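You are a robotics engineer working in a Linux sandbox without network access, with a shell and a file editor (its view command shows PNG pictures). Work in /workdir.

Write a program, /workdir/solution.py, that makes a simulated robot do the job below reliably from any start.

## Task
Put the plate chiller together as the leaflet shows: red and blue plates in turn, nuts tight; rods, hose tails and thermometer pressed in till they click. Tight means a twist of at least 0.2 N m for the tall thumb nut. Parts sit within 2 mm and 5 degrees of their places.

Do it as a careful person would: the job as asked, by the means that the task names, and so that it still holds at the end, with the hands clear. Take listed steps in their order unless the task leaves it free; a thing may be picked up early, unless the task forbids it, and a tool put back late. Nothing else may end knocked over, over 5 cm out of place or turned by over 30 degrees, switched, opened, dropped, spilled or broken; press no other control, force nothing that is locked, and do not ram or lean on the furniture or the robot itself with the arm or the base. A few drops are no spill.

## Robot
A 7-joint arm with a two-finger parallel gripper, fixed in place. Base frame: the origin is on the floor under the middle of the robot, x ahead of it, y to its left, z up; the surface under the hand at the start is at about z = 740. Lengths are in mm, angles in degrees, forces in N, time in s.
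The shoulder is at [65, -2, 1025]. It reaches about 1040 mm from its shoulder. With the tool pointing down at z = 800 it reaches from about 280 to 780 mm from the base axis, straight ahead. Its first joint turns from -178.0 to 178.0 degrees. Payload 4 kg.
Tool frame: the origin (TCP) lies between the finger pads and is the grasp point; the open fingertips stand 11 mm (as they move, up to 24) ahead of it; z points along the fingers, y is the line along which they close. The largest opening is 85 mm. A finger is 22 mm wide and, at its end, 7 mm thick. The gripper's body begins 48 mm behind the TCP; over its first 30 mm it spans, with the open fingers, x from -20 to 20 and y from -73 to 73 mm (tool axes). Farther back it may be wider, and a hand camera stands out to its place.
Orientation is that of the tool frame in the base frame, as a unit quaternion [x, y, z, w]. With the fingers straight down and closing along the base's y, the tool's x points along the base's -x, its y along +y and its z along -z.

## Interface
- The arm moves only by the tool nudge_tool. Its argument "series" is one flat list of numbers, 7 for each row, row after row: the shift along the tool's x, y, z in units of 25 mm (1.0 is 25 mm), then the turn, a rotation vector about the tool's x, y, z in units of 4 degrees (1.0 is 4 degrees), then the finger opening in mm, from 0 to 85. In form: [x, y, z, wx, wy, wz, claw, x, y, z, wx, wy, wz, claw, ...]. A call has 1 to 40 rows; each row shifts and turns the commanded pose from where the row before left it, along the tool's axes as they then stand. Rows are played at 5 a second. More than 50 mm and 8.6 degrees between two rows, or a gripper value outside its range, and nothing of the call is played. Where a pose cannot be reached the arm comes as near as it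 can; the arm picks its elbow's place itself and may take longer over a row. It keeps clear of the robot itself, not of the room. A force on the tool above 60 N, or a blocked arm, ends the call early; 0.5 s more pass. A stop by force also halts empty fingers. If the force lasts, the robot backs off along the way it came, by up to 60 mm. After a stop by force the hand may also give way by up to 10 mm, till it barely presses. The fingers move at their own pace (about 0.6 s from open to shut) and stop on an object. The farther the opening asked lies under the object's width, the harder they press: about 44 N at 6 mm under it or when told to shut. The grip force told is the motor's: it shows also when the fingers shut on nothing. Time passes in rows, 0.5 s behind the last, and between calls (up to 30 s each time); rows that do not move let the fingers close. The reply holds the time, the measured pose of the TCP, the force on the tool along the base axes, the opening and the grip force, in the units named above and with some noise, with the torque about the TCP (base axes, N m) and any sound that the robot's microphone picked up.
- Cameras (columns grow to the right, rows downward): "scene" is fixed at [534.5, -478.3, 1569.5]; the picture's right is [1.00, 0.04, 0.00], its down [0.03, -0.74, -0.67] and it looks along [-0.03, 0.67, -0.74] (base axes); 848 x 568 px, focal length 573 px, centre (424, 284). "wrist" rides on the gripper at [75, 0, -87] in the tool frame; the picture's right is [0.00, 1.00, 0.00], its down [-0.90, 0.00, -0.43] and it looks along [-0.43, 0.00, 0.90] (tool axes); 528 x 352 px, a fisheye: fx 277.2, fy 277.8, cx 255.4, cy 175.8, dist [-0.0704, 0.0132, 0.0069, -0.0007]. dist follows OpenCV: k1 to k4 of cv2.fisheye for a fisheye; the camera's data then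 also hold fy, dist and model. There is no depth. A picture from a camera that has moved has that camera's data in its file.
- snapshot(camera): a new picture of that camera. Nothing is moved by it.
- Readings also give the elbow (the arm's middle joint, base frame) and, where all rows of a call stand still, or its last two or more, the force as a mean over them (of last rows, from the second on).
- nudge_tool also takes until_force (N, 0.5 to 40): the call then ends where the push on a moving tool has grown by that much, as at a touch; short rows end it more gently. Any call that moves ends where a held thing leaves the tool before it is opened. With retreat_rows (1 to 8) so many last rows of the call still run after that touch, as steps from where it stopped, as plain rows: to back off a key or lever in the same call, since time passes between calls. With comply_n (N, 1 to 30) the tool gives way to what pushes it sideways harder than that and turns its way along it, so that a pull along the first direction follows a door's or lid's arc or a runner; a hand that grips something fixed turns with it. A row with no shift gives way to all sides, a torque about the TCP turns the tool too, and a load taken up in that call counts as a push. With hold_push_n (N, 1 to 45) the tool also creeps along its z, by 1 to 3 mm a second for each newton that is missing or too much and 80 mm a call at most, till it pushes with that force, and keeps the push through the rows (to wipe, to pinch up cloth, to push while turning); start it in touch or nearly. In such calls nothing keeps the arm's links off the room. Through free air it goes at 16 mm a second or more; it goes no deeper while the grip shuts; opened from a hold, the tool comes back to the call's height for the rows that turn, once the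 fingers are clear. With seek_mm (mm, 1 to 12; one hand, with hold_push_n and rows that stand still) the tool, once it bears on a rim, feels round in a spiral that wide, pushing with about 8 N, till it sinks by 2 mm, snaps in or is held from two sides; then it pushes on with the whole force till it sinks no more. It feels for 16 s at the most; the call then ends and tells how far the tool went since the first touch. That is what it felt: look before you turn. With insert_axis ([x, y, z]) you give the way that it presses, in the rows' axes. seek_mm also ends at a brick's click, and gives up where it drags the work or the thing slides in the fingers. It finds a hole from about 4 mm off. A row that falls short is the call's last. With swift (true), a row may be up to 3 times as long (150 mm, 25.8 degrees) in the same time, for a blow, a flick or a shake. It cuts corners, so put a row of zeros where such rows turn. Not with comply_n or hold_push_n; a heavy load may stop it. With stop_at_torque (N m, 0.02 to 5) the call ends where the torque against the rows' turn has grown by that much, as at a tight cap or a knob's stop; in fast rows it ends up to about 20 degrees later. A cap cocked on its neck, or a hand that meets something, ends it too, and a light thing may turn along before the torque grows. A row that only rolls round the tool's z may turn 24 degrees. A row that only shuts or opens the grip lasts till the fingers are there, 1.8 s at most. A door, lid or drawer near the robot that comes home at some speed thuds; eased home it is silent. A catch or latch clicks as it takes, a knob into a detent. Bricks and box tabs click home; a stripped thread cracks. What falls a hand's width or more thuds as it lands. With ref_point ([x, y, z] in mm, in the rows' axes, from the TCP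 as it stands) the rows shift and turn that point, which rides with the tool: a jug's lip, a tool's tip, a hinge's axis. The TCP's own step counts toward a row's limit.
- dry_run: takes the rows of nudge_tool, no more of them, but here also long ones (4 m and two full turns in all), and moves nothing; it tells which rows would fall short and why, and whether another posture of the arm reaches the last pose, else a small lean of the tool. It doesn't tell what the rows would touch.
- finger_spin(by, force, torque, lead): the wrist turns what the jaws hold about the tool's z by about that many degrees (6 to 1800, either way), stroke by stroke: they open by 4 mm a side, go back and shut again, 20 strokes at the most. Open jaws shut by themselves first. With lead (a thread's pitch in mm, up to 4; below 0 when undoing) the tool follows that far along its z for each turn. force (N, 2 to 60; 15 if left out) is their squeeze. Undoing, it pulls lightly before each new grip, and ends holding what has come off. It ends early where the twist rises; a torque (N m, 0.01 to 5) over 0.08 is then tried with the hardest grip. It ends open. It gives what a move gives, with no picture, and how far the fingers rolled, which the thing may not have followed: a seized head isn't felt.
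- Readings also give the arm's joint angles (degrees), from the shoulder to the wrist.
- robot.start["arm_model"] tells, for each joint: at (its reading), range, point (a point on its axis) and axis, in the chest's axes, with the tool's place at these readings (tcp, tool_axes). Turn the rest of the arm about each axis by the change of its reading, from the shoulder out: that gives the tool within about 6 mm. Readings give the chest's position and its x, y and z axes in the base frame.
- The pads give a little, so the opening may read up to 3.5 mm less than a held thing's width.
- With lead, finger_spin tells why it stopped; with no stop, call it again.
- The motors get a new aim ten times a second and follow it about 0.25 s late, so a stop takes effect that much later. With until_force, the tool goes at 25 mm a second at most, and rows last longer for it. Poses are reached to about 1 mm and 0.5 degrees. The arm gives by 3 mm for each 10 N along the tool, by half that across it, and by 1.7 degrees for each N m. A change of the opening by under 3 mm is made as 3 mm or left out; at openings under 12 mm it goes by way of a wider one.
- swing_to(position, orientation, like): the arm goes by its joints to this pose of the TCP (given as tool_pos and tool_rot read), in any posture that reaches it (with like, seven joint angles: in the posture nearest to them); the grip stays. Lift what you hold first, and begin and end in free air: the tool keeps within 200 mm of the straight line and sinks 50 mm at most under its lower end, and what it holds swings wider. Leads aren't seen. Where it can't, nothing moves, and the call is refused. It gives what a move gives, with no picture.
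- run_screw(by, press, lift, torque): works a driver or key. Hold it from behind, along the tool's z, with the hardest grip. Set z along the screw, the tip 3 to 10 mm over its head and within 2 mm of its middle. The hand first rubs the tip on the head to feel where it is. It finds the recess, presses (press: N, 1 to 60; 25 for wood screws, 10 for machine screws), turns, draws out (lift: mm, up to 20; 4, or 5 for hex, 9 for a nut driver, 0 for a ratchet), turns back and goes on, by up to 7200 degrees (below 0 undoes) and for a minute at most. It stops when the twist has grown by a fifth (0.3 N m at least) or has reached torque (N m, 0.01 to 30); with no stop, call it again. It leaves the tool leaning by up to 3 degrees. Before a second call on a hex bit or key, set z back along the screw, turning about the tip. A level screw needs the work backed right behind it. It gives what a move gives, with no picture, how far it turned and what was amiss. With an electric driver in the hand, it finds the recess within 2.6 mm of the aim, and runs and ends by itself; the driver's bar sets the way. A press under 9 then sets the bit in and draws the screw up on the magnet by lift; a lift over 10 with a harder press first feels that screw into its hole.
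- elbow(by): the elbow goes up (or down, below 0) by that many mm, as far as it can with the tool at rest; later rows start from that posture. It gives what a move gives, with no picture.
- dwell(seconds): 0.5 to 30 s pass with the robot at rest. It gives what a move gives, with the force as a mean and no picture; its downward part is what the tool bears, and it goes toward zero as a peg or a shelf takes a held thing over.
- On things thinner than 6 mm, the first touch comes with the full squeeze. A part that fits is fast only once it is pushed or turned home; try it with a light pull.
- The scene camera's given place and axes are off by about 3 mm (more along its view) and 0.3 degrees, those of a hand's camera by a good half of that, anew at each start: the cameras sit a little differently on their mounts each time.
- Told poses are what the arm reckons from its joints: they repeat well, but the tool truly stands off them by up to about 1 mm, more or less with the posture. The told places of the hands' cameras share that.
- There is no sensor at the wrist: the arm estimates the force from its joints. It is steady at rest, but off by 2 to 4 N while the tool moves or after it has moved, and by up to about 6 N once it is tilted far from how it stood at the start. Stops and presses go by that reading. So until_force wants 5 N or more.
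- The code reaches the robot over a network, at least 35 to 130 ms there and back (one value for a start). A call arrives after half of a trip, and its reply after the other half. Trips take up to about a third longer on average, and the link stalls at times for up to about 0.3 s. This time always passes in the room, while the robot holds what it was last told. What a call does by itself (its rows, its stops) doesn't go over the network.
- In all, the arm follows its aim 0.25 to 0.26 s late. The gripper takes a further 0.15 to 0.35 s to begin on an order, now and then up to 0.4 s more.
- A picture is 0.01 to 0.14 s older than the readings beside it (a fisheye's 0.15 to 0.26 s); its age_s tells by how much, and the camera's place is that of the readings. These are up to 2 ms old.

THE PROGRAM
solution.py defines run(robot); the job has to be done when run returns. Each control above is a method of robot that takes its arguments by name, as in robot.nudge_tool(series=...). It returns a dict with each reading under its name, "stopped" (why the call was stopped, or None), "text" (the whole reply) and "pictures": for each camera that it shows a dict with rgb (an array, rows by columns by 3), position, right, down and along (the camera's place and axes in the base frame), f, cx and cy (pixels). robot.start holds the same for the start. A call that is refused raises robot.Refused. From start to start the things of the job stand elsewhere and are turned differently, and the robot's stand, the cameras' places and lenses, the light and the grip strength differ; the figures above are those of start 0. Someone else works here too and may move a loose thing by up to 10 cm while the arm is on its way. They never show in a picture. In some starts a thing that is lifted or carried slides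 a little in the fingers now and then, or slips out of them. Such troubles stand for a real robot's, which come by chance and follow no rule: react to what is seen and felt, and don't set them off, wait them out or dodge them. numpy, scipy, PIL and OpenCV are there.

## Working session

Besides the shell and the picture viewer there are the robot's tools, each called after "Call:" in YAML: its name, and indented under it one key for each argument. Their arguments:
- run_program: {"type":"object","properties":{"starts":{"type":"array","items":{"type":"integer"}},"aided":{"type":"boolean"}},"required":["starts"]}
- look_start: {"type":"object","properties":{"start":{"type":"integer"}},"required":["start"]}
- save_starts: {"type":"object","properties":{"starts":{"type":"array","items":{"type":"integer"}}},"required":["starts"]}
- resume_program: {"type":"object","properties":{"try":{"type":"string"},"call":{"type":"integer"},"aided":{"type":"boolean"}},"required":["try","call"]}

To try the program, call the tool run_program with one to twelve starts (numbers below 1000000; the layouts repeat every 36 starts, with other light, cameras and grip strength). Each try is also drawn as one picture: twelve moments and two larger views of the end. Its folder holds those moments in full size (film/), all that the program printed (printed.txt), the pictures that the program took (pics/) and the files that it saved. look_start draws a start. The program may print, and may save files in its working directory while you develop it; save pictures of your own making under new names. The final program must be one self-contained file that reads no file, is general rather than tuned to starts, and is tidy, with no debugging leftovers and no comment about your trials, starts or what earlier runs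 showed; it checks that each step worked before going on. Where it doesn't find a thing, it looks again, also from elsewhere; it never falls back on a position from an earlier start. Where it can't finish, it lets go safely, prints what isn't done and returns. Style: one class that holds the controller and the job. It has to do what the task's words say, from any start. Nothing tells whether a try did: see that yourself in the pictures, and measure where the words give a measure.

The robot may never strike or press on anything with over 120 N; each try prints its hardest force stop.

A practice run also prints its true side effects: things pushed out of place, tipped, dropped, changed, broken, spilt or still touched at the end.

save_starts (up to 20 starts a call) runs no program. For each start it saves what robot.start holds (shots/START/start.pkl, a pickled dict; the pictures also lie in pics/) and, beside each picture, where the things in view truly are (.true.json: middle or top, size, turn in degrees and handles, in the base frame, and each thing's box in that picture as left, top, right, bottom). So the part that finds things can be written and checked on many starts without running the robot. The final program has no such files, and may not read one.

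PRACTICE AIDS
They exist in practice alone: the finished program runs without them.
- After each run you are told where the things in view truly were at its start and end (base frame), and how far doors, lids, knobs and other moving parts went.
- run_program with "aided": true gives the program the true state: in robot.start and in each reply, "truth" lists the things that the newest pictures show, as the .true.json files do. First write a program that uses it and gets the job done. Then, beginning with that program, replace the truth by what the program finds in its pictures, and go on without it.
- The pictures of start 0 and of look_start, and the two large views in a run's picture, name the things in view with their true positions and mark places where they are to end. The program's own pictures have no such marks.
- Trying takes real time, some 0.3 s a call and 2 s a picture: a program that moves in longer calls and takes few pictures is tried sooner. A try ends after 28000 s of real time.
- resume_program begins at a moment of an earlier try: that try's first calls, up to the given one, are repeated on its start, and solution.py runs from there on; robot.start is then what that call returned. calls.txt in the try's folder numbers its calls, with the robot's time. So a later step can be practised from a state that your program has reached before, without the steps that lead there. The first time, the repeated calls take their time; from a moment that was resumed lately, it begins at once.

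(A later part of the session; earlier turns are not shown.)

Call:
run_program:
  starts: [47,51,56,59,65,67,71,66,78,85,90,93]

```text
start 47: the program ran to its end; ended at 1783 s after 1139 calls; force stops 0; side effects: none; picture: runs/018_start47/film.png
truly, at the start (base frame, mm): chiller base middle [550.0, -81.0, 782.0], turned -93.0 degrees; red gasket plate middle [408.0, 233.0, 756.0], turned -92.0 degrees; red gasket plate middle [494.0, 230.0, 756.0], turned -92.0 degrees; red gasket plate middle [580.0, 226.0, 756.0], turned -92.0 degrees; red gasket plate middle [666.0, 223.0, 756.0], turned -92.0 degrees; blue gasket plate middle [379.0, -442.0, 756.0], turned -90.0 degrees; blue gasket plate middle [465.0, -442.0, 756.0], turned -90.0 degrees; blue gasket plate middle [551.0, -442.0, 756.0], turned -90.0 degrees; blue gasket plate middle [637.0, -441.0, 756.0], turned -90.0 degrees; black pressure plate middle [393.0, -6.0, 754.0], turned -91.0 degrees; brass guide rod middle [418.0, -162.0, 791.0], turned -90.0 degrees; brass guide rod middle [418.0, -294.0, 791.0], turned -90.0 degrees; tall thumb nut middle [300.0, -62.0, 753.0], turned 57.0 degrees; tall thumb nut middle [673.0, 67.0, 753.0], turned -97.0 degrees; tall thumb nut middle [616.0, -269.0, 753.0], turned 113.0 degrees; tall thumb nut middle [664.0, -79.0, 753.0], turned -45.0 degrees
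truly, at the end (base frame, mm): chiller base middle [551.0, -81.0, 782.0], turned -93.0 degrees; red gasket plate middle [550.0, -80.0, 782.0], turned 87.0 degrees; red gasket plate middle [550.0, -81.0, 774.0], turned 87.0 degrees; red gasket plate middle [550.0, -81.0, 765.0], turned 87.0 degrees; red gasket plate middle [550.0, -81.0, 757.0], turned 87.0 degrees; blue gasket plate middle [551.0, -81.0, 786.0], turned -93.0 degrees; blue gasket plate middle [550.0, -81.0, 778.0], turned -93.0 degrees; blue gasket plate middle [550.0, -82.0, 770.0], turned -93.0 degrees; blue gasket plate middle [550.0, -80.0, 761.0], turned -93.0 degrees; black pressure plate middle [552.0, -80.0, 802.0], turned 87.0 degrees; brass guide rod middle [546.0, -165.0, 782.0], turned -83.0 degrees; brass guide rod middle [555.0, 3.0, 782.0], turned -43.0 degrees; tall thumb nut middle [590.0, -127.0, 812.0], turned -52.0 degrees; tall thumb nut middle [506.0, -123.0, 812.0], turned 128.0 degrees; tall thumb nut middle [595.0, -39.0, 812.0], turned 0.0 degrees; tall thumb nut middle [511.0, -35.0, 812.0], turned -136.0 degrees
Trying again: the red hose tail is not where it was.
Trying again: the thermometer is not where it was.
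Trying again: the hand did not get where it was sent.
Trying again: the hand did not get where it was sent.
Trying again: the hand did not get where it was sent.
Trying again: the hand did not get where it was sent.
Trying again: the hand did not get where it was sent.
Trying again: the hand did not get where it was sent.
Trying again: the hand did not get where it was sent.
Trying again: the hand did not get where it was sent.
Stopped: the hand did not get where it was sent. Not done: thermometer

start 51: the program ran to its end; ended at 2503 s after 1410 calls; force stops 0; side effects: none; picture: runs/018_start51/film.png
truly, at the start (base frame, mm): chiller base middle [551.0, -88.0, 782.0], turned -82.0 degrees; red gasket plate middle [304.0, 176.0, 756.0], turned -93.0 degrees; red gasket plate middle [390.0, 172.0, 756.0], turned -93.0 degrees; red gasket plate middle [475.0, 168.0, 756.0], turned -93.0 degrees; red gasket plate middle [561.0, 164.0, 756.0], turned -93.0 degrees; blue gasket plate middle [309.0, -514.0, 756.0], turned -96.0 degrees; blue gasket plate middle [395.0, -523.0, 756.0], turned -96.0 degrees; blue gasket plate middle [481.0, -531.0, 756.0], turned -96.0 degrees; blue gasket plate middle [566.0, -540.0, 756.0], turned -96.0 degrees; black pressure plate middle [282.0, -56.0, 754.0], turned 105.0 degrees; brass guide rod middle [357.0, -244.0, 791.0], turned -99.0 degrees; brass guide rod middle [337.0, -375.0, 791.0], turned -99.0 degrees; tall thumb nut middle [445.0, -57.0, 753.0], turned 85.0 degrees; tall thumb nut middle [604.0, -228.0, 753.0], turned -43.0 degrees; tall thumb nut middle [448.0, -140.0, 753.0], turned -48.0 degrees; tall thumb nut middle [500.0, -267.0, 753.0], turned -84.0 degrees
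truly, at the end (base frame, mm): chiller base middle [552.0, -88.0, 782.0], turned -82.0 degrees; red gasket plate middle [551.0, -87.0, 782.0], turned 98.0 degrees; red gasket plate middle [552.0, -88.0, 774.0], turned 98.0 degrees; red gasket plate middle [551.0, -88.0, 765.0], turned 98.0 degrees; red gasket plate middle [552.0, -88.0, 757.0], turned 98.0 degrees; blue gasket plate middle [552.0, -87.0, 786.0], turned -82.0 degrees; blue gasket plate middle [552.0, -88.0, 778.0], turned -82.0 degrees; blue gasket plate middle [552.0, -89.0, 761.0], turned -82.0 degrees; blue gasket plate middle [552.0, -88.0, 770.0], turned -82.0 degrees; black pressure plate middle [553.0, -87.0, 802.0], turned 98.0 degrees; brass guide rod middle [563.0, -171.0, 782.0], turned -70.0 degrees; brass guide rod middle [540.0, -5.0, 782.0], turned -41.0 degrees; tall thumb nut middle [599.0, -126.0, 812.0], turned -6.0 degrees; tall thumb nut middle [587.0, -38.0, 812.0], turned -142.0 degrees; tall thumb nut middle [504.0, -50.0, 812.0], turned -118.0 degrees; tall thumb nut middle [516.0, -137.0, 812.0], turned -174.0 degrees
Trying again: the red hose tail is not where it was.
Trying again: the red hose tail is not where it was.
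Trying again: the thermometer is not where it was.
Trying again: the thermometer is not where it was.
Trying again: the thermometer is not where it was.
Trying again: the thermometer is not where it was.
Trying again: the thermometer is not where it was.
Trying again: the thermometer is not where it was.
Trying again: the thermometer is not where it was.
Trying again: the thermometer is not where it was.
Trying again: the thermometer is not where it was.
Stopped: the thermometer is not where it was. Not done: thermometer

start 56: the program ran to its end; ended at 1494 s after 1067 calls; force stops 0; side effects: none; picture: runs/018_start56/film.png
truly, at the start (base frame, mm): chiller base middle [510.0, -160.0, 782.0], turned -90.0 degrees; red gasket plate middle [382.0, 151.0, 756.0], turned -66.0 degrees; red gasket plate middle [461.0, 186.0, 756.0], turned -66.0 degrees; red gasket plate middle [540.0, 220.0, 756.0], turned -66.0 degrees; red gasket plate middle [619.0, 254.0, 756.0], turned -66.0 degrees; blue gasket plate middle [340.0, -518.0, 756.0], turned -95.0 degrees; blue gasket plate middle [425.0, -526.0, 756.0], turned -95.0 degrees; blue gasket plate middle [511.0, -534.0, 756.0], turned -95.0 degrees; blue gasket plate middle [597.0, -542.0, 756.0], turned -95.0 degrees; black pressure plate middle [335.0, -119.0, 754.0], turned -180.0 degrees; brass guide rod middle [368.0, -212.0, 791.0], turned -90.0 degrees; brass guide rod middle [368.0, -344.0, 791.0], turned -90.0 degrees; tall thumb nut middle [369.0, 12.0, 753.0], turned -142.0 degrees; tall thumb nut middle [577.0, 22.0, 753.0], turned 143.0 degrees; tall thumb nut middle [576.0, -302.0, 753.0], turned -99.0 degrees; tall thumb nut middle [459.0, -298.0, 753.0], turned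 -30.0 degrees
truly, at the end (base frame, mm): chiller base middle [510.0, -160.0, 782.0], turned -90.0 degrees; red gasket plate middle [510.0, -161.0, 782.0], turned 90.0 degrees; red gasket plate middle [510.0, -160.0, 774.0], turned 90.0 degrees; red gasket plate middle [510.0, -161.0, 765.0], turned 90.0 degrees; red gasket plate middle [510.0, -161.0, 757.0], turned 90.0 degrees; blue gasket plate middle [511.0, -159.0, 786.0], turned -90.0 degrees; blue gasket plate middle [511.0, -160.0, 778.0], turned -90.0 degrees; blue gasket plate middle [511.0, -160.0, 761.0], turned -90.0 degrees; blue gasket plate middle [511.0, -161.0, 770.0], turned -90.0 degrees; black pressure plate middle [511.0, -160.0, 802.0], turned 90.0 degrees; brass guide rod middle [510.0, -244.0, 782.0], turned -80.0 degrees; brass guide rod middle [511.0, -76.0, 782.0], turned -60.0 degrees; tall thumb nut middle [552.0, -204.0, 812.0], turned 105.0 degrees; tall thumb nut middle [468.0, -204.0, 812.0], turned 3.0 degrees; tall thumb nut middle [553.0, -116.0, 812.0], turned 148.0 degrees; tall thumb nut middle [469.0, -116.0, 812.0], turned -47.0 degrees
Trying again: the red gasket plate slipped out of the fingers.
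Stopped: a thumb nut does not get tight. Not done: thumb nuts, hose tails, thermometer

start 59: the program ran to its end; ended at 1880 s after 1163 calls; force stops 0; side effects: none; picture: runs/018_start59/film.png
truly, at the start (base frame, mm): chiller base middle [618.0, 207.0, 782.0], turned -132.0 degrees; red gasket plate middle [126.0, 366.0, 756.0], turned -49.0 degrees; red gasket plate middle [192.0, 422.0, 756.0], turned -49.0 degrees; red gasket plate middle [257.0, 478.0, 756.0], turned -49.0 degrees; red gasket plate middle [322.0, 534.0, 756.0], turned -49.0 degrees; blue gasket plate middle [637.0, -118.0, 756.0], turned -53.0 degrees; blue gasket plate middle [706.0, -67.0, 756.0], turned -53.0 degrees; blue gasket plate middle [774.0, -15.0, 756.0], turned -53.0 degrees; blue gasket plate middle [843.0, 37.0, 756.0], turned -53.0 degrees; black pressure plate middle [360.0, 186.0, 754.0], turned -45.0 degrees; brass guide rod middle [481.0, 111.0, 791.0], turned -45.0 degrees; brass guide rod middle [574.0, 17.0, 791.0], turned -45.0 degrees; tall thumb nut middle [382.0, 320.0, 753.0], turned -123.0 degrees; tall thumb nut middle [508.0, 309.0, 753.0], turned 97.0 degrees; tall thumb nut middle [600.0, 321.0, 753.0], turned -134.0 degrees; tall thumb nut middle [563.0, 362.0, 753.0], turned -82.0 degrees
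truly, at the end (base frame, mm): chiller base middle [619.0, 207.0, 782.0], turned -132.0 degrees; red gasket plate middle [619.0, 207.0, 782.0], turned -132.0 degrees; red gasket plate middle [619.0, 207.0, 774.0], turned -132.0 degrees; red gasket plate middle [619.0, 207.0, 765.0], turned -132.0 degrees; red gasket plate middle [619.0, 207.0, 757.0], turned -132.0 degrees; blue gasket plate middle [619.0, 207.0, 786.0], turned 48.0 degrees; blue gasket plate middle [619.0, 207.0, 778.0], turned 48.0 degrees; blue gasket plate middle [619.0, 207.0, 761.0], turned 48.0 degrees; blue gasket plate middle [619.0, 207.0, 770.0], turned 48.0 degrees; black pressure plate middle [619.0, 207.0, 802.0], turned 48.0 degrees; brass guide rod middle [562.0, 144.0, 782.0], turned -52.0 degrees; brass guide rod middle [675.0, 269.0, 782.0], turned -12.0 degrees; tall thumb nut middle [620.0, 146.0, 812.0], turned 66.0 degrees; tall thumb nut middle [617.0, 267.0, 812.0], turned -20.0 degrees; tall thumb nut middle [679.0, 211.0, 812.0], turned 80.0 degrees; tall thumb nut middle [558.0, 202.0, 812.0], turned -143.0 degrees
Trying again: the fingers missed the blue hose tail.
Trying again: the thermometer is not where it was.
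Trying again: the thermometer is not where it was.
The plate chiller is put together.

start 65: the program ran to its end; ended at 1763 s after 1204 calls; force stops 0; side effects: none; picture: runs/018_start65/film.png
truly, at the start (base frame, mm): chiller base middle [281.0, -440.0, 782.0], turned -130.0 degrees; red gasket plate middle [458.0, -127.0, 756.0], turned -119.0 degrees; red gasket plate middle [533.0, -170.0, 756.0], turned -119.0 degrees; red gasket plate middle [608.0, -212.0, 756.0], turned -119.0 degrees; red gasket plate middle [683.0, -254.0, 756.0], turned -119.0 degrees; blue gasket plate middle [-89.0, -525.0, 756.0], turned -135.0 degrees; blue gasket plate middle [-28.0, -586.0, 756.0], turned -135.0 degrees; blue gasket plate middle [32.0, -647.0, 756.0], turned -135.0 degrees; blue gasket plate middle [93.0, -708.0, 756.0], turned -135.0 degrees; black pressure plate middle [239.0, -230.0, 754.0], turned -141.0 degrees; brass guide rod middle [134.0, -384.0, 791.0], turned -135.0 degrees; brass guide rod middle [40.0, -477.0, 791.0], turned -135.0 degrees; tall thumb nut middle [347.0, -533.0, 753.0], turned 18.0 degrees; tall thumb nut middle [401.0, -338.0, 753.0], turned -160.0 degrees; tall thumb nut middle [143.0, -517.0, 753.0], turned -64.0 degrees; tall thumb nut middle [36.0, -334.0, 753.0], turned -140.0 degrees
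truly, at the end (base frame, mm): chiller base middle [281.0, -440.0, 782.0], turned -130.0 degrees; red gasket plate middle [281.0, -440.0, 782.0], turned 50.0 degrees; red gasket plate middle [280.0, -440.0, 774.0], turned 50.0 degrees; red gasket plate middle [280.0, -441.0, 765.0], turned 50.0 degrees; red gasket plate middle [280.0, -441.0, 757.0], turned 50.0 degrees; blue gasket plate middle [281.0, -441.0, 786.0], turned -130.0 degrees; blue gasket plate middle [281.0, -440.0, 778.0], turned -130.0 degrees; blue gasket plate middle [280.0, -440.0, 770.0], turned -130.0 degrees; blue gasket plate middle [280.0, -440.0, 761.0], turned -130.0 degrees; black pressure plate middle [282.0, -439.0, 802.0], turned -130.0 degrees; brass guide rod middle [226.0, -504.0, 782.0], turned -140.0 degrees; tall thumb nut middle [341.0, -434.0, 812.0], turned -84.0 degrees; tall thumb nut middle [277.0, -379.0, 812.0], turned 68.0 degrees; tall thumb nut middle [220.0, -447.0, 812.0], turned -150.0 degrees; tall thumb nut middle [284.0, -501.0, 812.0], turned 106.0 degrees; red hose tail middle [312.0, -381.0, 824.0], turned 42.0 degrees
Trying again: the blue hose tail is not where it was.
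The plate chiller is put together.

start 67: the program ran to its end; ended at 1748 s after 1122 calls; force stops 0; side effects: none; picture: runs/018_start67/film.png
truly, at the start (base frame, mm): chiller base middle [536.0, 318.0, 782.0], turned 121.0 degrees; red gasket plate middle [211.0, 443.0, 756.0], turned -24.0 degrees; red gasket plate middle [246.0, 522.0, 756.0], turned -24.0 degrees; red gasket plate middle [281.0, 600.0, 756.0], turned -24.0 degrees; red gasket plate middle [316.0, 679.0, 756.0], turned -24.0 degrees; blue gasket plate middle [695.0, -90.0, 756.0], turned -36.0 degrees; blue gasket plate middle [745.0, -20.0, 756.0], turned -36.0 degrees; blue gasket plate middle [795.0, 50.0, 756.0], turned -36.0 degrees; blue gasket plate middle [845.0, 119.0, 756.0], turned -36.0 degrees; black pressure plate middle [310.0, 215.0, 754.0], turned -44.0 degrees; brass guide rod middle [445.0, 146.0, 791.0], turned -45.0 degrees; brass guide rod middle [539.0, 53.0, 791.0], turned -45.0 degrees; tall thumb nut middle [337.0, 325.0, 753.0], turned 21.0 degrees; tall thumb nut middle [447.0, 504.0, 753.0], turned -73.0 degrees; tall thumb nut middle [614.0, 152.0, 753.0], turned -99.0 degrees; tall thumb nut middle [737.0, 243.0, 753.0], turned 56.0 degrees
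truly, at the end (base frame, mm): chiller base middle [536.0, 318.0, 782.0], turned 121.0 degrees; red gasket plate middle [536.0, 318.0, 782.0], turned -59.0 degrees; red gasket plate middle [536.0, 318.0, 774.0], turned -59.0 degrees; red gasket plate middle [536.0, 318.0, 765.0], turned -59.0 degrees; red gasket plate middle [536.0, 318.0, 757.0], turned -59.0 degrees; blue gasket plate middle [536.0, 319.0, 786.0], turned 121.0 degrees; blue gasket plate middle [536.0, 318.0, 761.0], turned 121.0 degrees; blue gasket plate middle [536.0, 319.0, 778.0], turned 121.0 degrees; blue gasket plate middle [535.0, 318.0, 770.0], turned 121.0 degrees; black pressure plate middle [535.0, 319.0, 802.0], turned 121.0 degrees; brass guide rod middle [579.0, 246.0, 782.0], turned -39.0 degrees; brass guide rod middle [492.0, 390.0, 782.0], turned 1.0 degrees; tall thumb nut middle [594.0, 302.0, 812.0], turned -116.0 degrees; tall thumb nut middle [522.0, 259.0, 812.0], turned 142.0 degrees; tall thumb nut middle [477.0, 334.0, 812.0], turned -180.0 degrees; tall thumb nut middle [549.0, 377.0, 812.0], turned -58.0 degrees
Trying again: the blue gasket plate is not where it was.
Trying again: the blue gasket plate slipped out of the fingers.
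The plate chiller is put together.

start 71: the program ran to its end; ended at 1717 s after 1170 calls; force stops 0; side effects: none; picture: runs/018_start71/film.png
truly, at the start (base frame, mm): chiller base middle [509.0, 283.0, 782.0], turned -45.0 degrees; red gasket plate middle [192.0, 407.0, 756.0], turned -25.0 degrees; red gasket plate middle [228.0, 485.0, 756.0], turned -25.0 degrees; red gasket plate middle [264.0, 563.0, 756.0], turned -25.0 degrees; red gasket plate middle [301.0, 641.0, 756.0], turned -25.0 degrees; blue gasket plate middle [616.0, -135.0, 756.0], turned -42.0 degrees; blue gasket plate middle [673.0, -71.0, 756.0], turned -42.0 degrees; blue gasket plate middle [730.0, -6.0, 756.0], turned -42.0 degrees; blue gasket plate middle [787.0, 58.0, 756.0], turned -42.0 degrees; black pressure plate middle [336.0, 238.0, 754.0], turned 131.0 degrees; brass guide rod middle [451.0, 95.0, 791.0], turned -44.0 degrees; brass guide rod middle [545.0, 3.0, 791.0], turned -44.0 degrees; tall thumb nut middle [464.0, 447.0, 753.0], turned 139.0 degrees; tall thumb nut middle [283.0, 154.0, 753.0], turned -42.0 degrees; tall thumb nut middle [720.0, 182.0, 753.0], turned 85.0 degrees; tall thumb nut middle [523.0, 128.0, 753.0], turned -136.0 degrees
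truly, at the end (base frame, mm): chiller base middle [509.0, 283.0, 782.0], turned -45.0 degrees; red gasket plate middle [509.0, 283.0, 782.0], turned 135.0 degrees; red gasket plate middle [508.0, 283.0, 774.0], turned 135.0 degrees; red gasket plate middle [509.0, 283.0, 765.0], turned 135.0 degrees; red gasket plate middle [509.0, 282.0, 757.0], turned 135.0 degrees; blue gasket plate middle [509.0, 283.0, 786.0], turned -45.0 degrees; blue gasket plate middle [509.0, 283.0, 778.0], turned -45.0 degrees; blue gasket plate middle [510.0, 283.0, 770.0], turned -45.0 degrees; blue gasket plate middle [509.0, 283.0, 761.0], turned -45.0 degrees; black pressure plate middle [509.0, 284.0, 802.0], turned 135.0 degrees; brass guide rod middle [569.0, 223.0, 782.0], turned -35.0 degrees; brass guide rod middle [450.0, 342.0, 782.0], turned -5.0 degrees; tall thumb nut middle [511.0, 222.0, 812.0], turned 7.0 degrees; tall thumb nut middle [570.0, 281.0, 812.0], turned -142.0 degrees; tall thumb nut middle [508.0, 344.0, 812.0], turned -25.0 degrees; tall thumb nut middle [448.0, 284.0, 812.0], turned 157.0 degrees
Trying again: the pressure plate is not where it was.
Trying again: the hand did not get where it was sent.
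Trying again: no hose tail could be taken.
Trying again: no hose tail could be taken.
Trying again: no hose tail could be taken.
Trying again: no hose tail could be taken.
Trying again: no hose tail could be taken.
Trying again: no hose tail could be taken.
Trying again: no hose tail could be taken.
Trying again: no hose tail could be taken.
Trying again: no hose tail could be taken.
Stopped: no hose tail could be taken. Not done: hose tails, thermometer

start 66: the program ran to its end; ended at 2006 s after 1207 calls; force stops 0; side effects: none; picture: runs/018_start66/film.png
truly, at the start (base frame, mm): chiller base middle [474.0, 460.0, 782.0], turned -45.0 degrees; red gasket plate middle [151.0, 598.0, 756.0], turned -40.0 degrees; red gasket plate middle [206.0, 664.0, 756.0], turned -40.0 degrees; red gasket plate middle [262.0, 729.0, 756.0], turned -40.0 degrees; red gasket plate middle [318.0, 795.0, 756.0], turned -40.0 degrees; blue gasket plate middle [593.0, 44.0, 756.0], turned -34.0 degrees; blue gasket plate middle [642.0, 115.0, 756.0], turned -34.0 degrees; blue gasket plate middle [690.0, 186.0, 756.0], turned -34.0 degrees; blue gasket plate middle [739.0, 257.0, 756.0], turned -34.0 degrees; black pressure plate middle [289.0, 417.0, 754.0], turned -42.0 degrees; brass guide rod middle [410.0, 323.0, 791.0], turned -45.0 degrees; brass guide rod middle [503.0, 229.0, 791.0], turned -45.0 degrees; tall thumb nut middle [586.0, 352.0, 753.0], turned -12.0 degrees; tall thumb nut middle [434.0, 626.0, 753.0], turned -11.0 degrees; tall thumb nut middle [304.0, 540.0, 753.0], turned 143.0 degrees; tall thumb nut middle [572.0, 505.0, 753.0], turned 15.0 degrees
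truly, at the end (base frame, mm): chiller base middle [473.0, 460.0, 782.0], turned -45.0 degrees; red gasket plate middle [473.0, 460.0, 782.0], turned -45.0 degrees; red gasket plate middle [473.0, 460.0, 757.0], turned -45.0 degrees; red gasket plate middle [473.0, 460.0, 765.0], turned -45.0 degrees; red gasket plate middle [473.0, 461.0, 774.0], turned -45.0 degrees; blue gasket plate middle [473.0, 461.0, 786.0], turned 135.0 degrees; blue gasket plate middle [473.0, 461.0, 778.0], turned 135.0 degrees; blue gasket plate middle [473.0, 460.0, 770.0], turned 135.0 degrees; blue gasket plate middle [473.0, 461.0, 761.0], turned 135.0 degrees; black pressure plate middle [473.0, 461.0, 802.0], turned -45.0 degrees; brass guide rod middle [533.0, 400.0, 782.0], turned -45.0 degrees; brass guide rod middle [414.0, 519.0, 782.0], turned -14.0 degrees; tall thumb nut middle [412.0, 461.0, 812.0], turned -51.0 degrees; tall thumb nut middle [472.0, 521.0, 812.0], turned -157.0 degrees; tall thumb nut middle [534.0, 458.0, 812.0], turned 19.0 degrees; tall thumb nut middle [475.0, 399.0, 812.0], turned -109.0 degrees
Trying again: the red gasket plate is not where it was.
Trying again: the red gasket plate is not where it was.
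Trying again: the thermometer slipped out of the fingers.
The plate chiller is put together.

start 78: the program ran to its end; ended at 1958 s after 1211 calls; force stops 0; side effects: none; picture: runs/018_start78/film.png
truly, at the start (base frame, mm): chiller base middle [485.0, 397.0, 782.0], turned -48.0 degrees; red gasket plate middle [155.0, 609.0, 756.0], turned -55.0 degrees; red gasket plate middle [225.0, 658.0, 756.0], turned -55.0 degrees; red gasket plate middle [296.0, 707.0, 756.0], turned -55.0 degrees; red gasket plate middle [366.0, 756.0, 756.0], turned -55.0 degrees; blue gasket plate middle [652.0, -36.0, 756.0], turned -22.0 degrees; blue gasket plate middle [684.0, 44.0, 756.0], turned -22.0 degrees; blue gasket plate middle [717.0, 123.0, 756.0], turned -22.0 degrees; blue gasket plate middle [750.0, 203.0, 756.0], turned -22.0 degrees; black pressure plate middle [286.0, 336.0, 754.0], turned -45.0 degrees; brass guide rod middle [403.0, 211.0, 791.0], turned -39.0 degrees; brass guide rod middle [506.0, 128.0, 791.0], turned -39.0 degrees; tall thumb nut middle [419.0, 534.0, 753.0], turned -173.0 degrees; tall thumb nut middle [620.0, 319.0, 753.0], turned -171.0 degrees; tall thumb nut middle [482.0, 248.0, 753.0], turned 38.0 degrees; tall thumb nut middle [616.0, 411.0, 753.0], turned 164.0 degrees
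truly, at the end (base frame, mm): chiller base middle [485.0, 397.0, 782.0], turned -48.0 degrees; red gasket plate middle [485.0, 398.0, 782.0], turned -48.0 degrees; red gasket plate middle [485.0, 397.0, 757.0], turned -48.0 degrees; red gasket plate middle [484.0, 398.0, 765.0], turned -48.0 degrees; red gasket plate middle [485.0, 398.0, 774.0], turned -48.0 degrees; blue gasket plate middle [485.0, 397.0, 786.0], turned 132.0 degrees; blue gasket plate middle [485.0, 397.0, 778.0], turned 132.0 degrees; blue gasket plate middle [485.0, 398.0, 770.0], turned 132.0 degrees; blue gasket plate middle [485.0, 398.0, 761.0], turned 132.0 degrees; black pressure plate middle [485.0, 399.0, 802.0], turned -48.0 degrees; brass guide rod middle [542.0, 335.0, 782.0], turned -38.0 degrees; brass guide rod middle [429.0, 460.0, 782.0], turned -8.0 degrees; tall thumb nut middle [424.0, 402.0, 812.0], turned 51.0 degrees; tall thumb nut middle [484.0, 337.0, 812.0], turned 64.0 degrees; tall thumb nut middle [546.0, 393.0, 812.0], turned -51.0 degrees; tall thumb nut middle [487.0, 458.0, 812.0], turned 40.0 degrees
Trying again: the red gasket plate is not where it was.
Trying again: the red gasket plate is not where it was.
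Trying again: the pressure plate is not where it was.
Trying again: the blue hose tail is not where it was.
Trying again: the blue hose tail is not where it was.
The plate chiller is put together.

start 85: the program ran to its end; ended at 1636 s after 1077 calls; force stops 0; side effects: none; picture: runs/018_start85/film.png
truly, at the start (base frame, mm): chiller base middle [535.0, 273.0, 782.0], turned -17.0 degrees; red gasket plate middle [174.0, 373.0, 756.0], turned -45.0 degrees; red gasket plate middle [234.0, 434.0, 756.0], turned -45.0 degrees; red gasket plate middle [295.0, 495.0, 756.0], turned -45.0 degrees; red gasket plate middle [356.0, 555.0, 756.0], turned -45.0 degrees; blue gasket plate middle [667.0, -87.0, 756.0], turned -53.0 degrees; blue gasket plate middle [735.0, -35.0, 756.0], turned -53.0 degrees; blue gasket plate middle [803.0, 17.0, 756.0], turned -53.0 degrees; blue gasket plate middle [871.0, 70.0, 756.0], turned -53.0 degrees; black pressure plate middle [355.0, 196.0, 754.0], turned -45.0 degrees; brass guide rod middle [465.0, 110.0, 791.0], turned -49.0 degrees; brass guide rod middle [552.0, 11.0, 791.0], turned -49.0 degrees; tall thumb nut middle [316.0, 105.0, 753.0], turned -168.0 degrees; tall thumb nut middle [457.0, 422.0, 753.0], turned -127.0 degrees; tall thumb nut middle [738.0, 141.0, 753.0], turned -60.0 degrees; tall thumb nut middle [692.0, 188.0, 753.0], turned 54.0 degrees
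truly, at the end (base frame, mm): chiller base middle [535.0, 273.0, 782.0], turned -17.0 degrees; red gasket plate middle [534.0, 274.0, 782.0], turned 163.0 degrees; red gasket plate middle [534.0, 273.0, 774.0], turned 162.0 degrees; red gasket plate middle [535.0, 273.0, 765.0], turned 162.0 degrees; red gasket plate middle [534.0, 274.0, 757.0], turned 163.0 degrees; blue gasket plate middle [534.0, 274.0, 786.0], turned -18.0 degrees; blue gasket plate middle [535.0, 273.0, 761.0], turned -17.0 degrees; blue gasket plate middle [535.0, 274.0, 770.0], turned -17.0 degrees; blue gasket plate middle [534.0, 273.0, 778.0], turned -18.0 degrees; black pressure plate middle [535.0, 273.0, 802.0], turned -18.0 degrees; brass guide rod middle [615.0, 248.0, 782.0], turned -37.0 degrees; brass guide rod middle [455.0, 298.0, 782.0], turned -17.0 degrees; tall thumb nut middle [589.0, 300.0, 812.0], turned 132.0 degrees; tall thumb nut middle [480.0, 246.0, 812.0], turned 163.0 degrees; tall thumb nut middle [506.0, 327.0, 812.0], turned -158.0 degrees; tall thumb nut middle [564.0, 220.0, 812.0], turned -48.0 degrees
Trying again: the blue gasket plate is not where it was.
Trying again: the thumb nut is not where it was.
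Trying again: the hand did not get where it was sent.
Trying again: no hose tail could be taken.
Trying again: no hose tail could be taken.
Trying again: no hose tail could be taken.
Trying again: no hose tail could be taken.
Trying again: no hose tail could be taken.
Trying again: no hose tail could be taken.
Trying again: no hose tail could be taken.
Trying again: no hose tail could be taken.
Trying again: no hose tail could be taken.
Stopped: no hose tail could be taken. Not done: hose tails, thermometer

start 90: the program ran to its end; ended at 1800 s after 841 calls; force stops 0; side effects: none; picture: runs/018_start90/film.png
truly, at the start (base frame, mm): chiller base middle [497.0, 309.0, 782.0], turned -46.0 degrees; red gasket plate middle [133.0, 505.0, 756.0], turned -67.0 degrees; red gasket plate middle [212.0, 538.0, 756.0], turned -67.0 degrees; red gasket plate middle [292.0, 571.0, 756.0], turned -67.0 degrees; red gasket plate middle [371.0, 604.0, 756.0], turned -67.0 degrees; blue gasket plate middle [683.0, -28.0, 756.0], turned -55.0 degrees; blue gasket plate middle [753.0, 22.0, 756.0], turned -55.0 degrees; blue gasket plate middle [823.0, 72.0, 756.0], turned -55.0 degrees; blue gasket plate middle [893.0, 121.0, 756.0], turned -55.0 degrees; black pressure plate middle [319.0, 225.0, 754.0], turned -46.0 degrees; brass guide rod middle [445.0, 146.0, 791.0], turned -45.0 degrees; brass guide rod middle [539.0, 53.0, 791.0], turned -45.0 degrees; tall thumb nut middle [570.0, 383.0, 753.0], turned -53.0 degrees; tall thumb nut middle [459.0, 469.0, 753.0], turned -71.0 degrees; tall thumb nut middle [392.0, 49.0, 753.0], turned 55.0 degrees; tall thumb nut middle [746.0, 174.0, 753.0], turned 44.0 degrees
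truly, at the end (base frame, mm): chiller base middle [496.0, 309.0, 782.0], turned -46.0 degrees; red gasket plate middle [497.0, 308.0, 782.0], turned 135.0 degrees; red gasket plate middle [497.0, 309.0, 774.0], turned 134.0 degrees; red gasket plate middle [496.0, 309.0, 765.0], turned 134.0 degrees; red gasket plate middle [496.0, 309.0, 757.0], turned 134.0 degrees; blue gasket plate middle [497.0, 309.0, 786.0], turned -45.0 degrees; blue gasket plate middle [497.0, 308.0, 761.0], turned -45.0 degrees; blue gasket plate middle [496.0, 309.0, 770.0], turned -46.0 degrees; blue gasket plate middle [497.0, 309.0, 778.0], turned -46.0 degrees; black pressure plate middle [496.0, 310.0, 803.0], turned 134.0 degrees; brass guide rod middle [555.0, 249.0, 782.0], turned -36.0 degrees; brass guide rod middle [438.0, 369.0, 782.0], turned -6.0 degrees; tall thumb nut middle [436.0, 311.0, 813.0], turned -154.0 degrees; tall thumb nut middle [254.0, 597.0, 751.0], turned 106.0 degrees; tall thumb nut middle [557.0, 307.0, 813.0], turned 11.0 degrees; tall thumb nut middle [499.0, 279.0, 810.0], turned -23.0 degrees
Trying again: the red gasket plate slipped out of the fingers.
Trying again: the blue gasket plate is not where it was.
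Trying again: the pressure plate is not where it was.
Trying again: the thumb nut slipped out of the fingers.
Trying again: the thumb nut does not sit on its stud.
Trying again: the thumb nut is not where it was.
Trying again: the thumb nut is not where it was.
Trying again: the fingers met something beside the thumb nut.
Trying again: a thumb nut is not to be seen.
Trying again: a thumb nut is not to be seen.
Trying again: a thumb nut is not to be seen.
Trying again: a thumb nut is not to be seen.
Trying again: the thumb nut is not where it was.
Stopped: the thumb nut is not where it was. Not done: thumb nuts, hose tails, thermometer

start 93: the program ran to its end; ended at 1965 s after 1238 calls; force stops 0; side effects: none; picture: runs/018_start93/film.png
truly, at the start (base frame, mm): chiller base middle [515.0, 309.0, 782.0], turned -22.0 degrees; red gasket plate middle [134.0, 407.0, 756.0], turned -45.0 degrees; red gasket plate middle [195.0, 467.0, 756.0], turned -45.0 degrees; red gasket plate middle [256.0, 528.0, 756.0], turned -45.0 degrees; red gasket plate middle [317.0, 588.0, 756.0], turned -45.0 degrees; blue gasket plate middle [712.0, -90.0, 756.0], turned -29.0 degrees; blue gasket plate middle [754.0, -16.0, 756.0], turned -29.0 degrees; blue gasket plate middle [796.0, 59.0, 756.0], turned -29.0 degrees; blue gasket plate middle [839.0, 134.0, 756.0], turned -29.0 degrees; black pressure plate middle [294.0, 222.0, 754.0], turned 89.0 degrees; brass guide rod middle [485.0, 107.0, 791.0], turned -46.0 degrees; brass guide rod middle [577.0, 12.0, 791.0], turned -46.0 degrees; tall thumb nut middle [396.0, 125.0, 753.0], turned 58.0 degrees; tall thumb nut middle [424.0, 446.0, 753.0], turned -141.0 degrees; tall thumb nut middle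 [639.0, 68.0, 753.0], turned -146.0 degrees; tall thumb nut middle [440.0, 162.0, 753.0], turned -22.0 degrees
truly, at the end (base frame, mm): chiller base middle [516.0, 309.0, 782.0], turned -22.0 degrees; red gasket plate middle [515.0, 309.0, 774.0], turned 158.0 degrees; red gasket plate middle [516.0, 309.0, 757.0], turned 158.0 degrees; blue gasket plate middle [515.0, 310.0, 786.0], turned -22.0 degrees; blue gasket plate middle [516.0, 309.0, 761.0], turned -22.0 degrees; blue gasket plate middle [516.0, 310.0, 770.0], turned -22.0 degrees; black pressure plate middle [515.0, 310.0, 802.0], turned -22.0 degrees; brass guide rod middle [593.0, 278.0, 782.0], turned -32.0 degrees; brass guide rod middle [438.0, 341.0, 782.0], turned 8.0 degrees; tall thumb nut middle [572.0, 332.0, 812.0], turned -7.0 degrees; tall thumb nut middle [540.0, 254.0, 812.0], turned 86.0 degrees; tall thumb nut middle [491.0, 365.0, 812.0], turned 130.0 degrees; tall thumb nut middle [459.0, 287.0, 812.0], turned -77.0 degrees; red hose tail middle [450.0, 320.0, 824.0], turned 24.0 degrees; blue hose tail middle [461.0, 347.0, 824.0], turned -78.0 degrees; blue hose tail middle [569.0, 273.0, 824.0], turned -27.0 degrees
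Trying again: the red gasket plate slipped out of the fingers.
Trying again: the red gasket plate slipped out of the fingers.
Trying again: the blue gasket plate slipped out of the fingers.
Trying again: the blue gasket plate is not where it was.
Trying again: the blue hose tail is not where it was.
The plate chiller is put together.
```

```bash
cd /workdir; cp -r dev/src dev/src_018; for s in 56 59; do echo == $s; grep "twist\|tighten" runs/018_start$s/log.txt | grep -v "(216)" | cut -c1-200 | head -70; done
```

```text
== 56
 628.8     twist  (-130)-0.07 | 0.02 [ 469.  -117.2  831.4] j [-12.  22.]
 959.9    twist  (-128)-0.26 (-143)0.06 -0.16/25.0 -0.18/25.0 -0.15/25.0 -0.09/25.0 -0.05/25.0 -0.02/25.0 -0.25/25.0 -0.02/25.0 -0.06/25.0 | -0.17 [ 552.3 -204.6  840.3] j [ 80. -68.]
 962.5   tighten: False 1728 [ 552.5 -205.1  799.3] j[ 17. -13.]
 982.7    twist  (-90)-0.26 (-112)-0.15 -0.07/25.6 -0.07/25.6 -0.24/25.6 -0.11/25.6 -0.08/25.6 -0.14/25.0 -0.18/25.0 -0.10/25.0 -0.14/25.0 | -0.15 [ 467.8 -117.   840.3] j [ 79. -61.]
 985.3   tighten: False 1728 [ 469.1 -117.1  799.3] j[ 18. -21.]
1004.6    twist  (-84)-0.01 (-117)-0.13 -0.06/25.0 -0.11/25.0 -0.12/25.0 -0.01/25.0 -0.10/25.0 -0.12/25.0 -0.18/25.0 -0.05/25.0 0.01/25.0 | -0.16 [ 468.3 -205.4  839.8] j [ 82. -66.]
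1007.2   tighten: False 1728 [ 468.8 -205.2  799.3] j[ 21. -19.]
1026.6    twist  (-88)-0.30 (-118)-0.10 -0.06/25.0 -0.19/25.0 -0.09/25.0 -0.28/25.0 -0.13/25.0 -0.14/25.0 -0.24/25.0 -0.07/25.0 -0.06/25.0 | -0.14 [ 553.  -117.8  839.6] j [ 78. -69.]
1029.2   tighten: False 1728 [ 552.9 -117.4  799.3] j[ 15. -17.]
1049.7    twist  (-91)-0.22 (-115)-0.11 -0.05/25.0 -0.07/25.0 -0.02/25.0 -0.15/25.0 0.01/25.0 0.06/25.0 0.04/25.0 0.28/25.3 -0.13/25.6 | -0.12 [ 551.8 -205.1  840.5] j [ 80. -72.]
1053.1   tighten: False 1944 [ 552.7 -205.2  798.5] j[ 16. -15.]
1073.7    twist  (-93)-0.10 (-114)-0.11 -0.08/25.0 -0.07/25.0 -0.01/25.0 0.03/25.0 -0.12/25.0 0.03/25.0 0.07/25.0 0.26/25.3 -0.06/25.6 | -0.14 [ 468.6 -116.5  840.2] j [ 78. -62.]
1076.2   tighten: False 1944 [ 469.  -116.6  798.5] j[ 17. -22.]
1096.0    twist  (-84)-0.11 (-119)-0.22 -0.06/25.0 -0.05/25.0 -0.13/25.0 -0.14/25.0 -0.12/25.0 0.01/25.0 0.34/25.0 0.05/25.9 0.14/25.6 | -0.18 [ 469.1 -203.6  840.4] j [ 81. -65.]
1098.6   tighten: False 1944 [ 469.  -204.7  798.5] j[ 20. -20.]
1118.6    twist  (-87)-0.26 (-119)-0.23 -0.07/25.0 -0.12/25.0 -0.18/25.0 -0.15/25.0 -0.09/25.0 -0.22/25.0 -0.10/25.0 0.55/25.3 -0.27/25.3 | -0.25 [ 552.6 -116.2  840.2] j [ 77. -69.]
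1121.2   tighten: False 1944 [ 553.1 -116.9  798.5] j[ 14. -17.]
1139.9    twist  (-90)-0.40 (-115)-0.06 0.12/25.9 0.23/25.3 -0.37/25.6 0.05/25.9 0.43/25.3 -0.21/25.6 0.16/25.9 0.31/25.3 | -0.15 [ 552.4 -204.2  840. ] j [ 64. -53.]
1142.6   tighten: True 2160 [ 552.7 -204.9  797.8] j[ 10. -11.]
1160.6    twist  (-75)-0.21 (-114)-0.18 0.31/25.0 -0.02/25.9 0.16/25.6 -0.21/25.0 -0.33/25.9 0.32/25.6 | -0.07 [ 469.1 -116.7  839.2] j [ 25. -22.]
1162.7   tighten: True 2160 [ 468.7 -116.5  797.8] j[-7. -2.]
1186.0    twist  (-44)-0.19 (-111)-0.13 -0.24/25.9 0.08/25.6 -0.54/25.0 0.01/25.9 0.02/25.6 -0.37/25.3 -0.06/25.9 0.26/25.6 -0.20/25.3 | -0.13 [ 468.4 -203.7  839.9] j [ 67. -61.]
1188.6   tighten: False 2160 [ 468.4 -204.7  797.8] j[  4. -21.]
1209.1    twist  (-82)-0.27 (-129)-0.09 0.35/25.6 -0.15/25.0 -0.05/25.9 0.25/25.6 -0.22/25.0 -0.03/25.9 0.30/25.6 -0.28/25.0 -0.03/25.9 | -0.24 [ 552.4 -116.9  839.7] j [ 85. -58.]
1211.7   tighten: False 2160 [ 553.2 -117.1  797.8] j[35. -8.]
1237.0    twist  (-79)-0.09 (-117)-0.01 0.13/25.9 0.42/25.6 -0.31/25.3 -0.07/25.9 0.21/25.6 -0.29/25.3 -0.02/25.9 0.21/25.6 -0.18/25.3 | -0.07 [ 469.2 -203.2  841.2] j [ 67. -62.]
1239.5   tighten: False 2376 [ 469.  -204.8  797.6] j[  4. -21.]
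1260.4    twist  (-84)-0.15 (-129)-0.07 0.19/25.6 -0.15/25.3 0.09/25.9 0.12/25.6 -0.22/25.3 -0.11/25.9 0.23/25.6 -0.19/25.3 0.04/25.9 | -0.21 [ 552.3 -116.8  840.7] j [ 85. -57.]
1262.9   tighten: False 2376 [ 553.  -117.   797.6] j[34. -8.]
1287.0    twist  (-79)-0.24 (-116)-0.21 0.08/25.9 0.34/25.6 -0.53/25.3 -0.01/25.9 0.05/25.6 -0.51/25.3 0.00/25.9 0.09/25.6 -0.21/25.3 | -0.14 [ 468.2 -204.6  840.2] j [ 67. -62.]
1289.7   tighten: False 2592 [ 468.4 -204.3  797.6] j[  4. -21.]
1311.5    twist  (-84)-0.18 (-129)-0.15 0.28/25.6 -0.32/25.3 0.00/25.9 0.00/25.6 -0.17/25.3 0.05/25.9 0.17/25.6 -0.29/25.3 0.10/25.9 | -0.11 [ 552.  -117.1  840.7] j [ 85. -57.]
1314.0   tighten: False 2592 [ 553.4 -117.1  797.6] j[34. -8.]
1339.1    twist  (-79)-0.29 (-116)-0.05 -0.02/25.9 0.20/25.6 -0.29/25.3 -0.12/25.9 0.28/25.6 -0.40/25.3 0.00/25.9 0.24/25.6 -0.30/25.3 | 0.02 [ 469.  -203.5  841.2] j [ 67. -62.]
1341.7   tighten: False 2808 [ 468.4 -204.7  797.6] j[  4. -21.]
1362.0    twist  (-83)-0.17 (-129)-0.39 0.24/25.3 -0.19/25.3 0.12/25.9 0.24/25.3 -0.41/25.3 -0.06/25.9 0.12/25.3 -0.23/25.3 0.06/25.9 | -0.22 [ 552.7 -116.   840.9] j [ 85. -57.]
1364.7   tighten: False 2808 [ 553.1 -117.1  797.6] j[34. -8.]
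1389.1    twist  (-79)-0.26 (-116)-0.11 0.12/25.9 0.23/25.6 -0.20/25.3 -0.01/25.9 0.12/25.6 -0.11/25.3 0.02/25.9 0.27/25.6 -0.26/25.3 | -0.14 [ 469.  -203.1  841.1] j [ 67. -62.]
1391.8   tighten: False 3024 [ 468.8 -204.7  797.6] j[  4. -21.]
1411.4    twist  (-83)-0.18 (-129)-0.25 0.48/25.3 -0.10/25.3 0.02/25.9 0.21/25.3 -0.26/25.3 -0.11/25.9 0.31/25.3 | -0.27 [ 553.4 -117.2  840.6] j [ 58. -23.]
1413.6   tighten: True 3024 [ 553.  -117.1  797.6] j[26.  0.]
1438.7    twist  (-44)-0.27 (-108)-0.13 0.08/25.9 0.15/25.6 -0.26/25.3 -0.01/25.9 0.32/25.6 -0.38/25.3 -0.09/25.9 0.17/25.6 -0.26/25.3 | -0.14 [ 468.3 -204.6  840.4] j [ 70. -61.]
1441.2   tighten: False 3240 [ 468.4 -204.4  797.6] j[  7. -21.]
1462.4    twist  (-82)-0.14 (-124)-0.24 -0.10/25.9 0.00/25.6 -0.03/25.0 -0.04/25.9 0.09/25.6 -0.11/25.0 -0.09/25.9 0.16/25.6 -0.21/25.0 | -0.19 [ 469.4 -203.   841.6] j [ 86. -56.]
1464.8   tighten: False 3456 [ 468.8 -204.4  797.6] j[ 37. -11.]
1489.4    twist  (-78)-0.29 (-122)-0.28 0.23/25.9 0.25/25.0 -0.22/25.6 0.20/25.9 0.04/25.0 -0.13/25.6 -0.10/25.9 0.22/25.0 -0.15/25.6 | -0.25 [ 468.3 -204.3  840.3] j [ 83. -50.]
1491.7   tighten: False 3672 [ 468.5 -204.6  797.6] j[37. -9.]
== 59
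 953.4    twist  (-129)0.09 (-124)0.11 0.18/24.8 0.15/24.8 0.04/24.8 0.20/24.8 0.09/24.8 0.20/24.8 0.05/24.8 0.12/24.8 0.13/24.8 | 0.24 [620.4 145.2 840.6] j [ 80. -70.]
 956.2   tighten: False 1728 [620.6 145.3 799.3] j[ 17. -10.]
 976.7    twist  (-91)0.14 (-112)0.19 0.13/26.0 0.16/26.0 0.13/25.5 0.08/25.5 0.07/25.5 0.26/25.5 0.02/25.5 0.02/25.5 0.04/25.5 | -0.01 [617.3 267.1 840.6] j [ 68. -82.]
 979.7   tighten: False 1728 [616.9 266.9 799.3] j[-11. -16.]
1000.8    twist  (-103)0.12 (-129)0.16 0.03/26.0 0.13/26.0 0.14/26.0 0.06/26.0 0.09/26.0 0.18/26.0 0.06/26.0 0.09/26.0 0.09/26.0 | 0.10 [558.  201.4 840. ] j [ 75. -59.]
1003.5   tighten: False 1728 [558.2 201.6 799.3] j[22. -9.]
1024.5    twist  (-80)0.05 (-109)0.00 0.12/26.0 0.09/26.0 0.02/26.0 -0.02/26.0 0.15/26.0 0.09/26.0 0.15/26.0 0.04/26.0 0.06/26.0 | 0.08 [679.2 211.1 839.6] j [ 67. -90.]
1027.8   tighten: False 1728 [679.4 210.8 799.3] j[-12. -10.]
1049.2    twist  (-111)0.14 (-124)0.03 0.09/25.5 0.13/25.5 0.16/25.5 0.11/25.5 -0.03/24.8 0.16/24.8 0.12/24.8 0.40/24.8 0.59/25.5 | 0.17 [620.3 145.4 840.2] j [ 74. -63.]
1052.0   tighten: True 1944 [620.5 145.4 798.5] j[ 11. -11.]
1071.2    twist  (-84)0.03 (-116)0.04 0.12/25.5 0.09/25.5 0.15/25.5 0.14/25.5 0.19/25.5 0.36/25.5 0.40/25.5 | 0.10 [616.9 267.3 840.9] j [ 45. -41.]
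1073.8   tighten: True 1944 [617.3 266.9 798.5] j[-4. -4.]
1094.6    twist  (-62)0.16 (-114)0.04 0.05/25.5 0.12/25.5 0.15/25.5 0.09/25.5 0.14/25.5 -0.06/25.5 0.22/24.8 0.48/24.8 0.32/26.0 | 0.08 [558.3 201.7 840.2] j [ 81. -60.]
1097.2   tighten: True 1944 [558.3 201.6 798.5] j[ 21. -12.]
1118.2    twist  (-81)0.06 (-112)-0.03 -0.01/26.0 0.08/26.0 0.12/26.0 0.04/26.0 0.17/26.0 0.07/26.0 0.06/26.0 0.13/25.5 0.62/24.8 | 0.14 [679.1 210.8 840.2] j [ 66. -90.]
1121.3   tighten: False 1944 [679.6 210.6 798.5] j[-13. -10.]
1137.8    twist  (-111)0.03 (-123)0.06 0.56/25.5 0.01/24.8 0.25/26.0 0.49/25.5 | 0.09 [679.2 210.8 839.5] j [ 9. 21.]
1139.7   tighten: True 2160 [679.5 210.9 797.8] j[ 9. 20.]
1155.5    twist  (1)0.01 (-83)0.09 0.50/25.5 -0.04/25.2 0.29/26.0 0.48/25.5 | 0.07 [620.5 145.5 839.6] j [12. 15.]
1157.3   tighten: True 2160 [620.4 145.3 797.8] j[10. 19.]
1173.3    twist  (-6)-0.02 (-86)0.11 0.30/24.8 0.55/25.5 0.00/25.2 0.33/26.0 | 0.14 [616.9 266.7 839.4] j [ 8. 14.]
1175.1   tighten: True 2160 [617.1 266.6 797.8] j[ 7. 19.]
1191.0    twist  (-7)-0.01 (-85)0.04 0.54/25.5 -0.07/25.2 0.21/26.0 0.52/25.5 | -0.03 [558.  200.9 839.5] j [10. 14.]
1192.8   tighten: True 2160 [558.3 201.  797.8] j[ 8. 19.]
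1209.8    twist  (-6)-0.09 (-86)0.07 0.29/26.0 0.78/25.2 0.06/25.5 0.33/26.0 | 0.09 [678.9 210.5 838.9] j [10. 14.]
1211.6   tighten: True 2376 [679.2 210.1 797.6] j[ 9. 19.]
1227.3    twist  (-6)0.05 (-83)0.08 0.58/25.5 -0.06/25.2 0.28/26.0 0.59/25.5 | 0.06 [619.9 145.3 839.3] j [12. 14.]
1229.3   tighten: True 2376 [620.4 145.3 797.6] j[10. 19.]
1243.5    twist  (-6)0.13 (-86)0.12 0.42/26.0 0.72/25.2 | 0.10 [616.3 266.5 838.9] j [-25.  44.]
1245.6   tighten: True 2376 [617.1 266.5 797.6] j[-20.  23.]
1260.7    twist  (24)-0.01 (-96)0.04 0.02/25.5 0.38/26.0 0.59/25.2 | 0.04 [557.8 201.4 839. ] j [-7. 43.]
1262.6   tighten: True 2376 [558.3 201.3 797.6] j[10. 30.]
1276.4    twist  (23)0.13 (-73)0.03 0.43/26.0 0.67/25.2 | 0.07 [678.8 209.8 838.3] j [-11.  51.]
1278.5   tighten: True 2592 [679.3 210.2 797.6] j[11. 29.]
1332.2     twist  (31)0.05 | -0.08 [402.1 292.7 762.9] j [  34. -133.]
```

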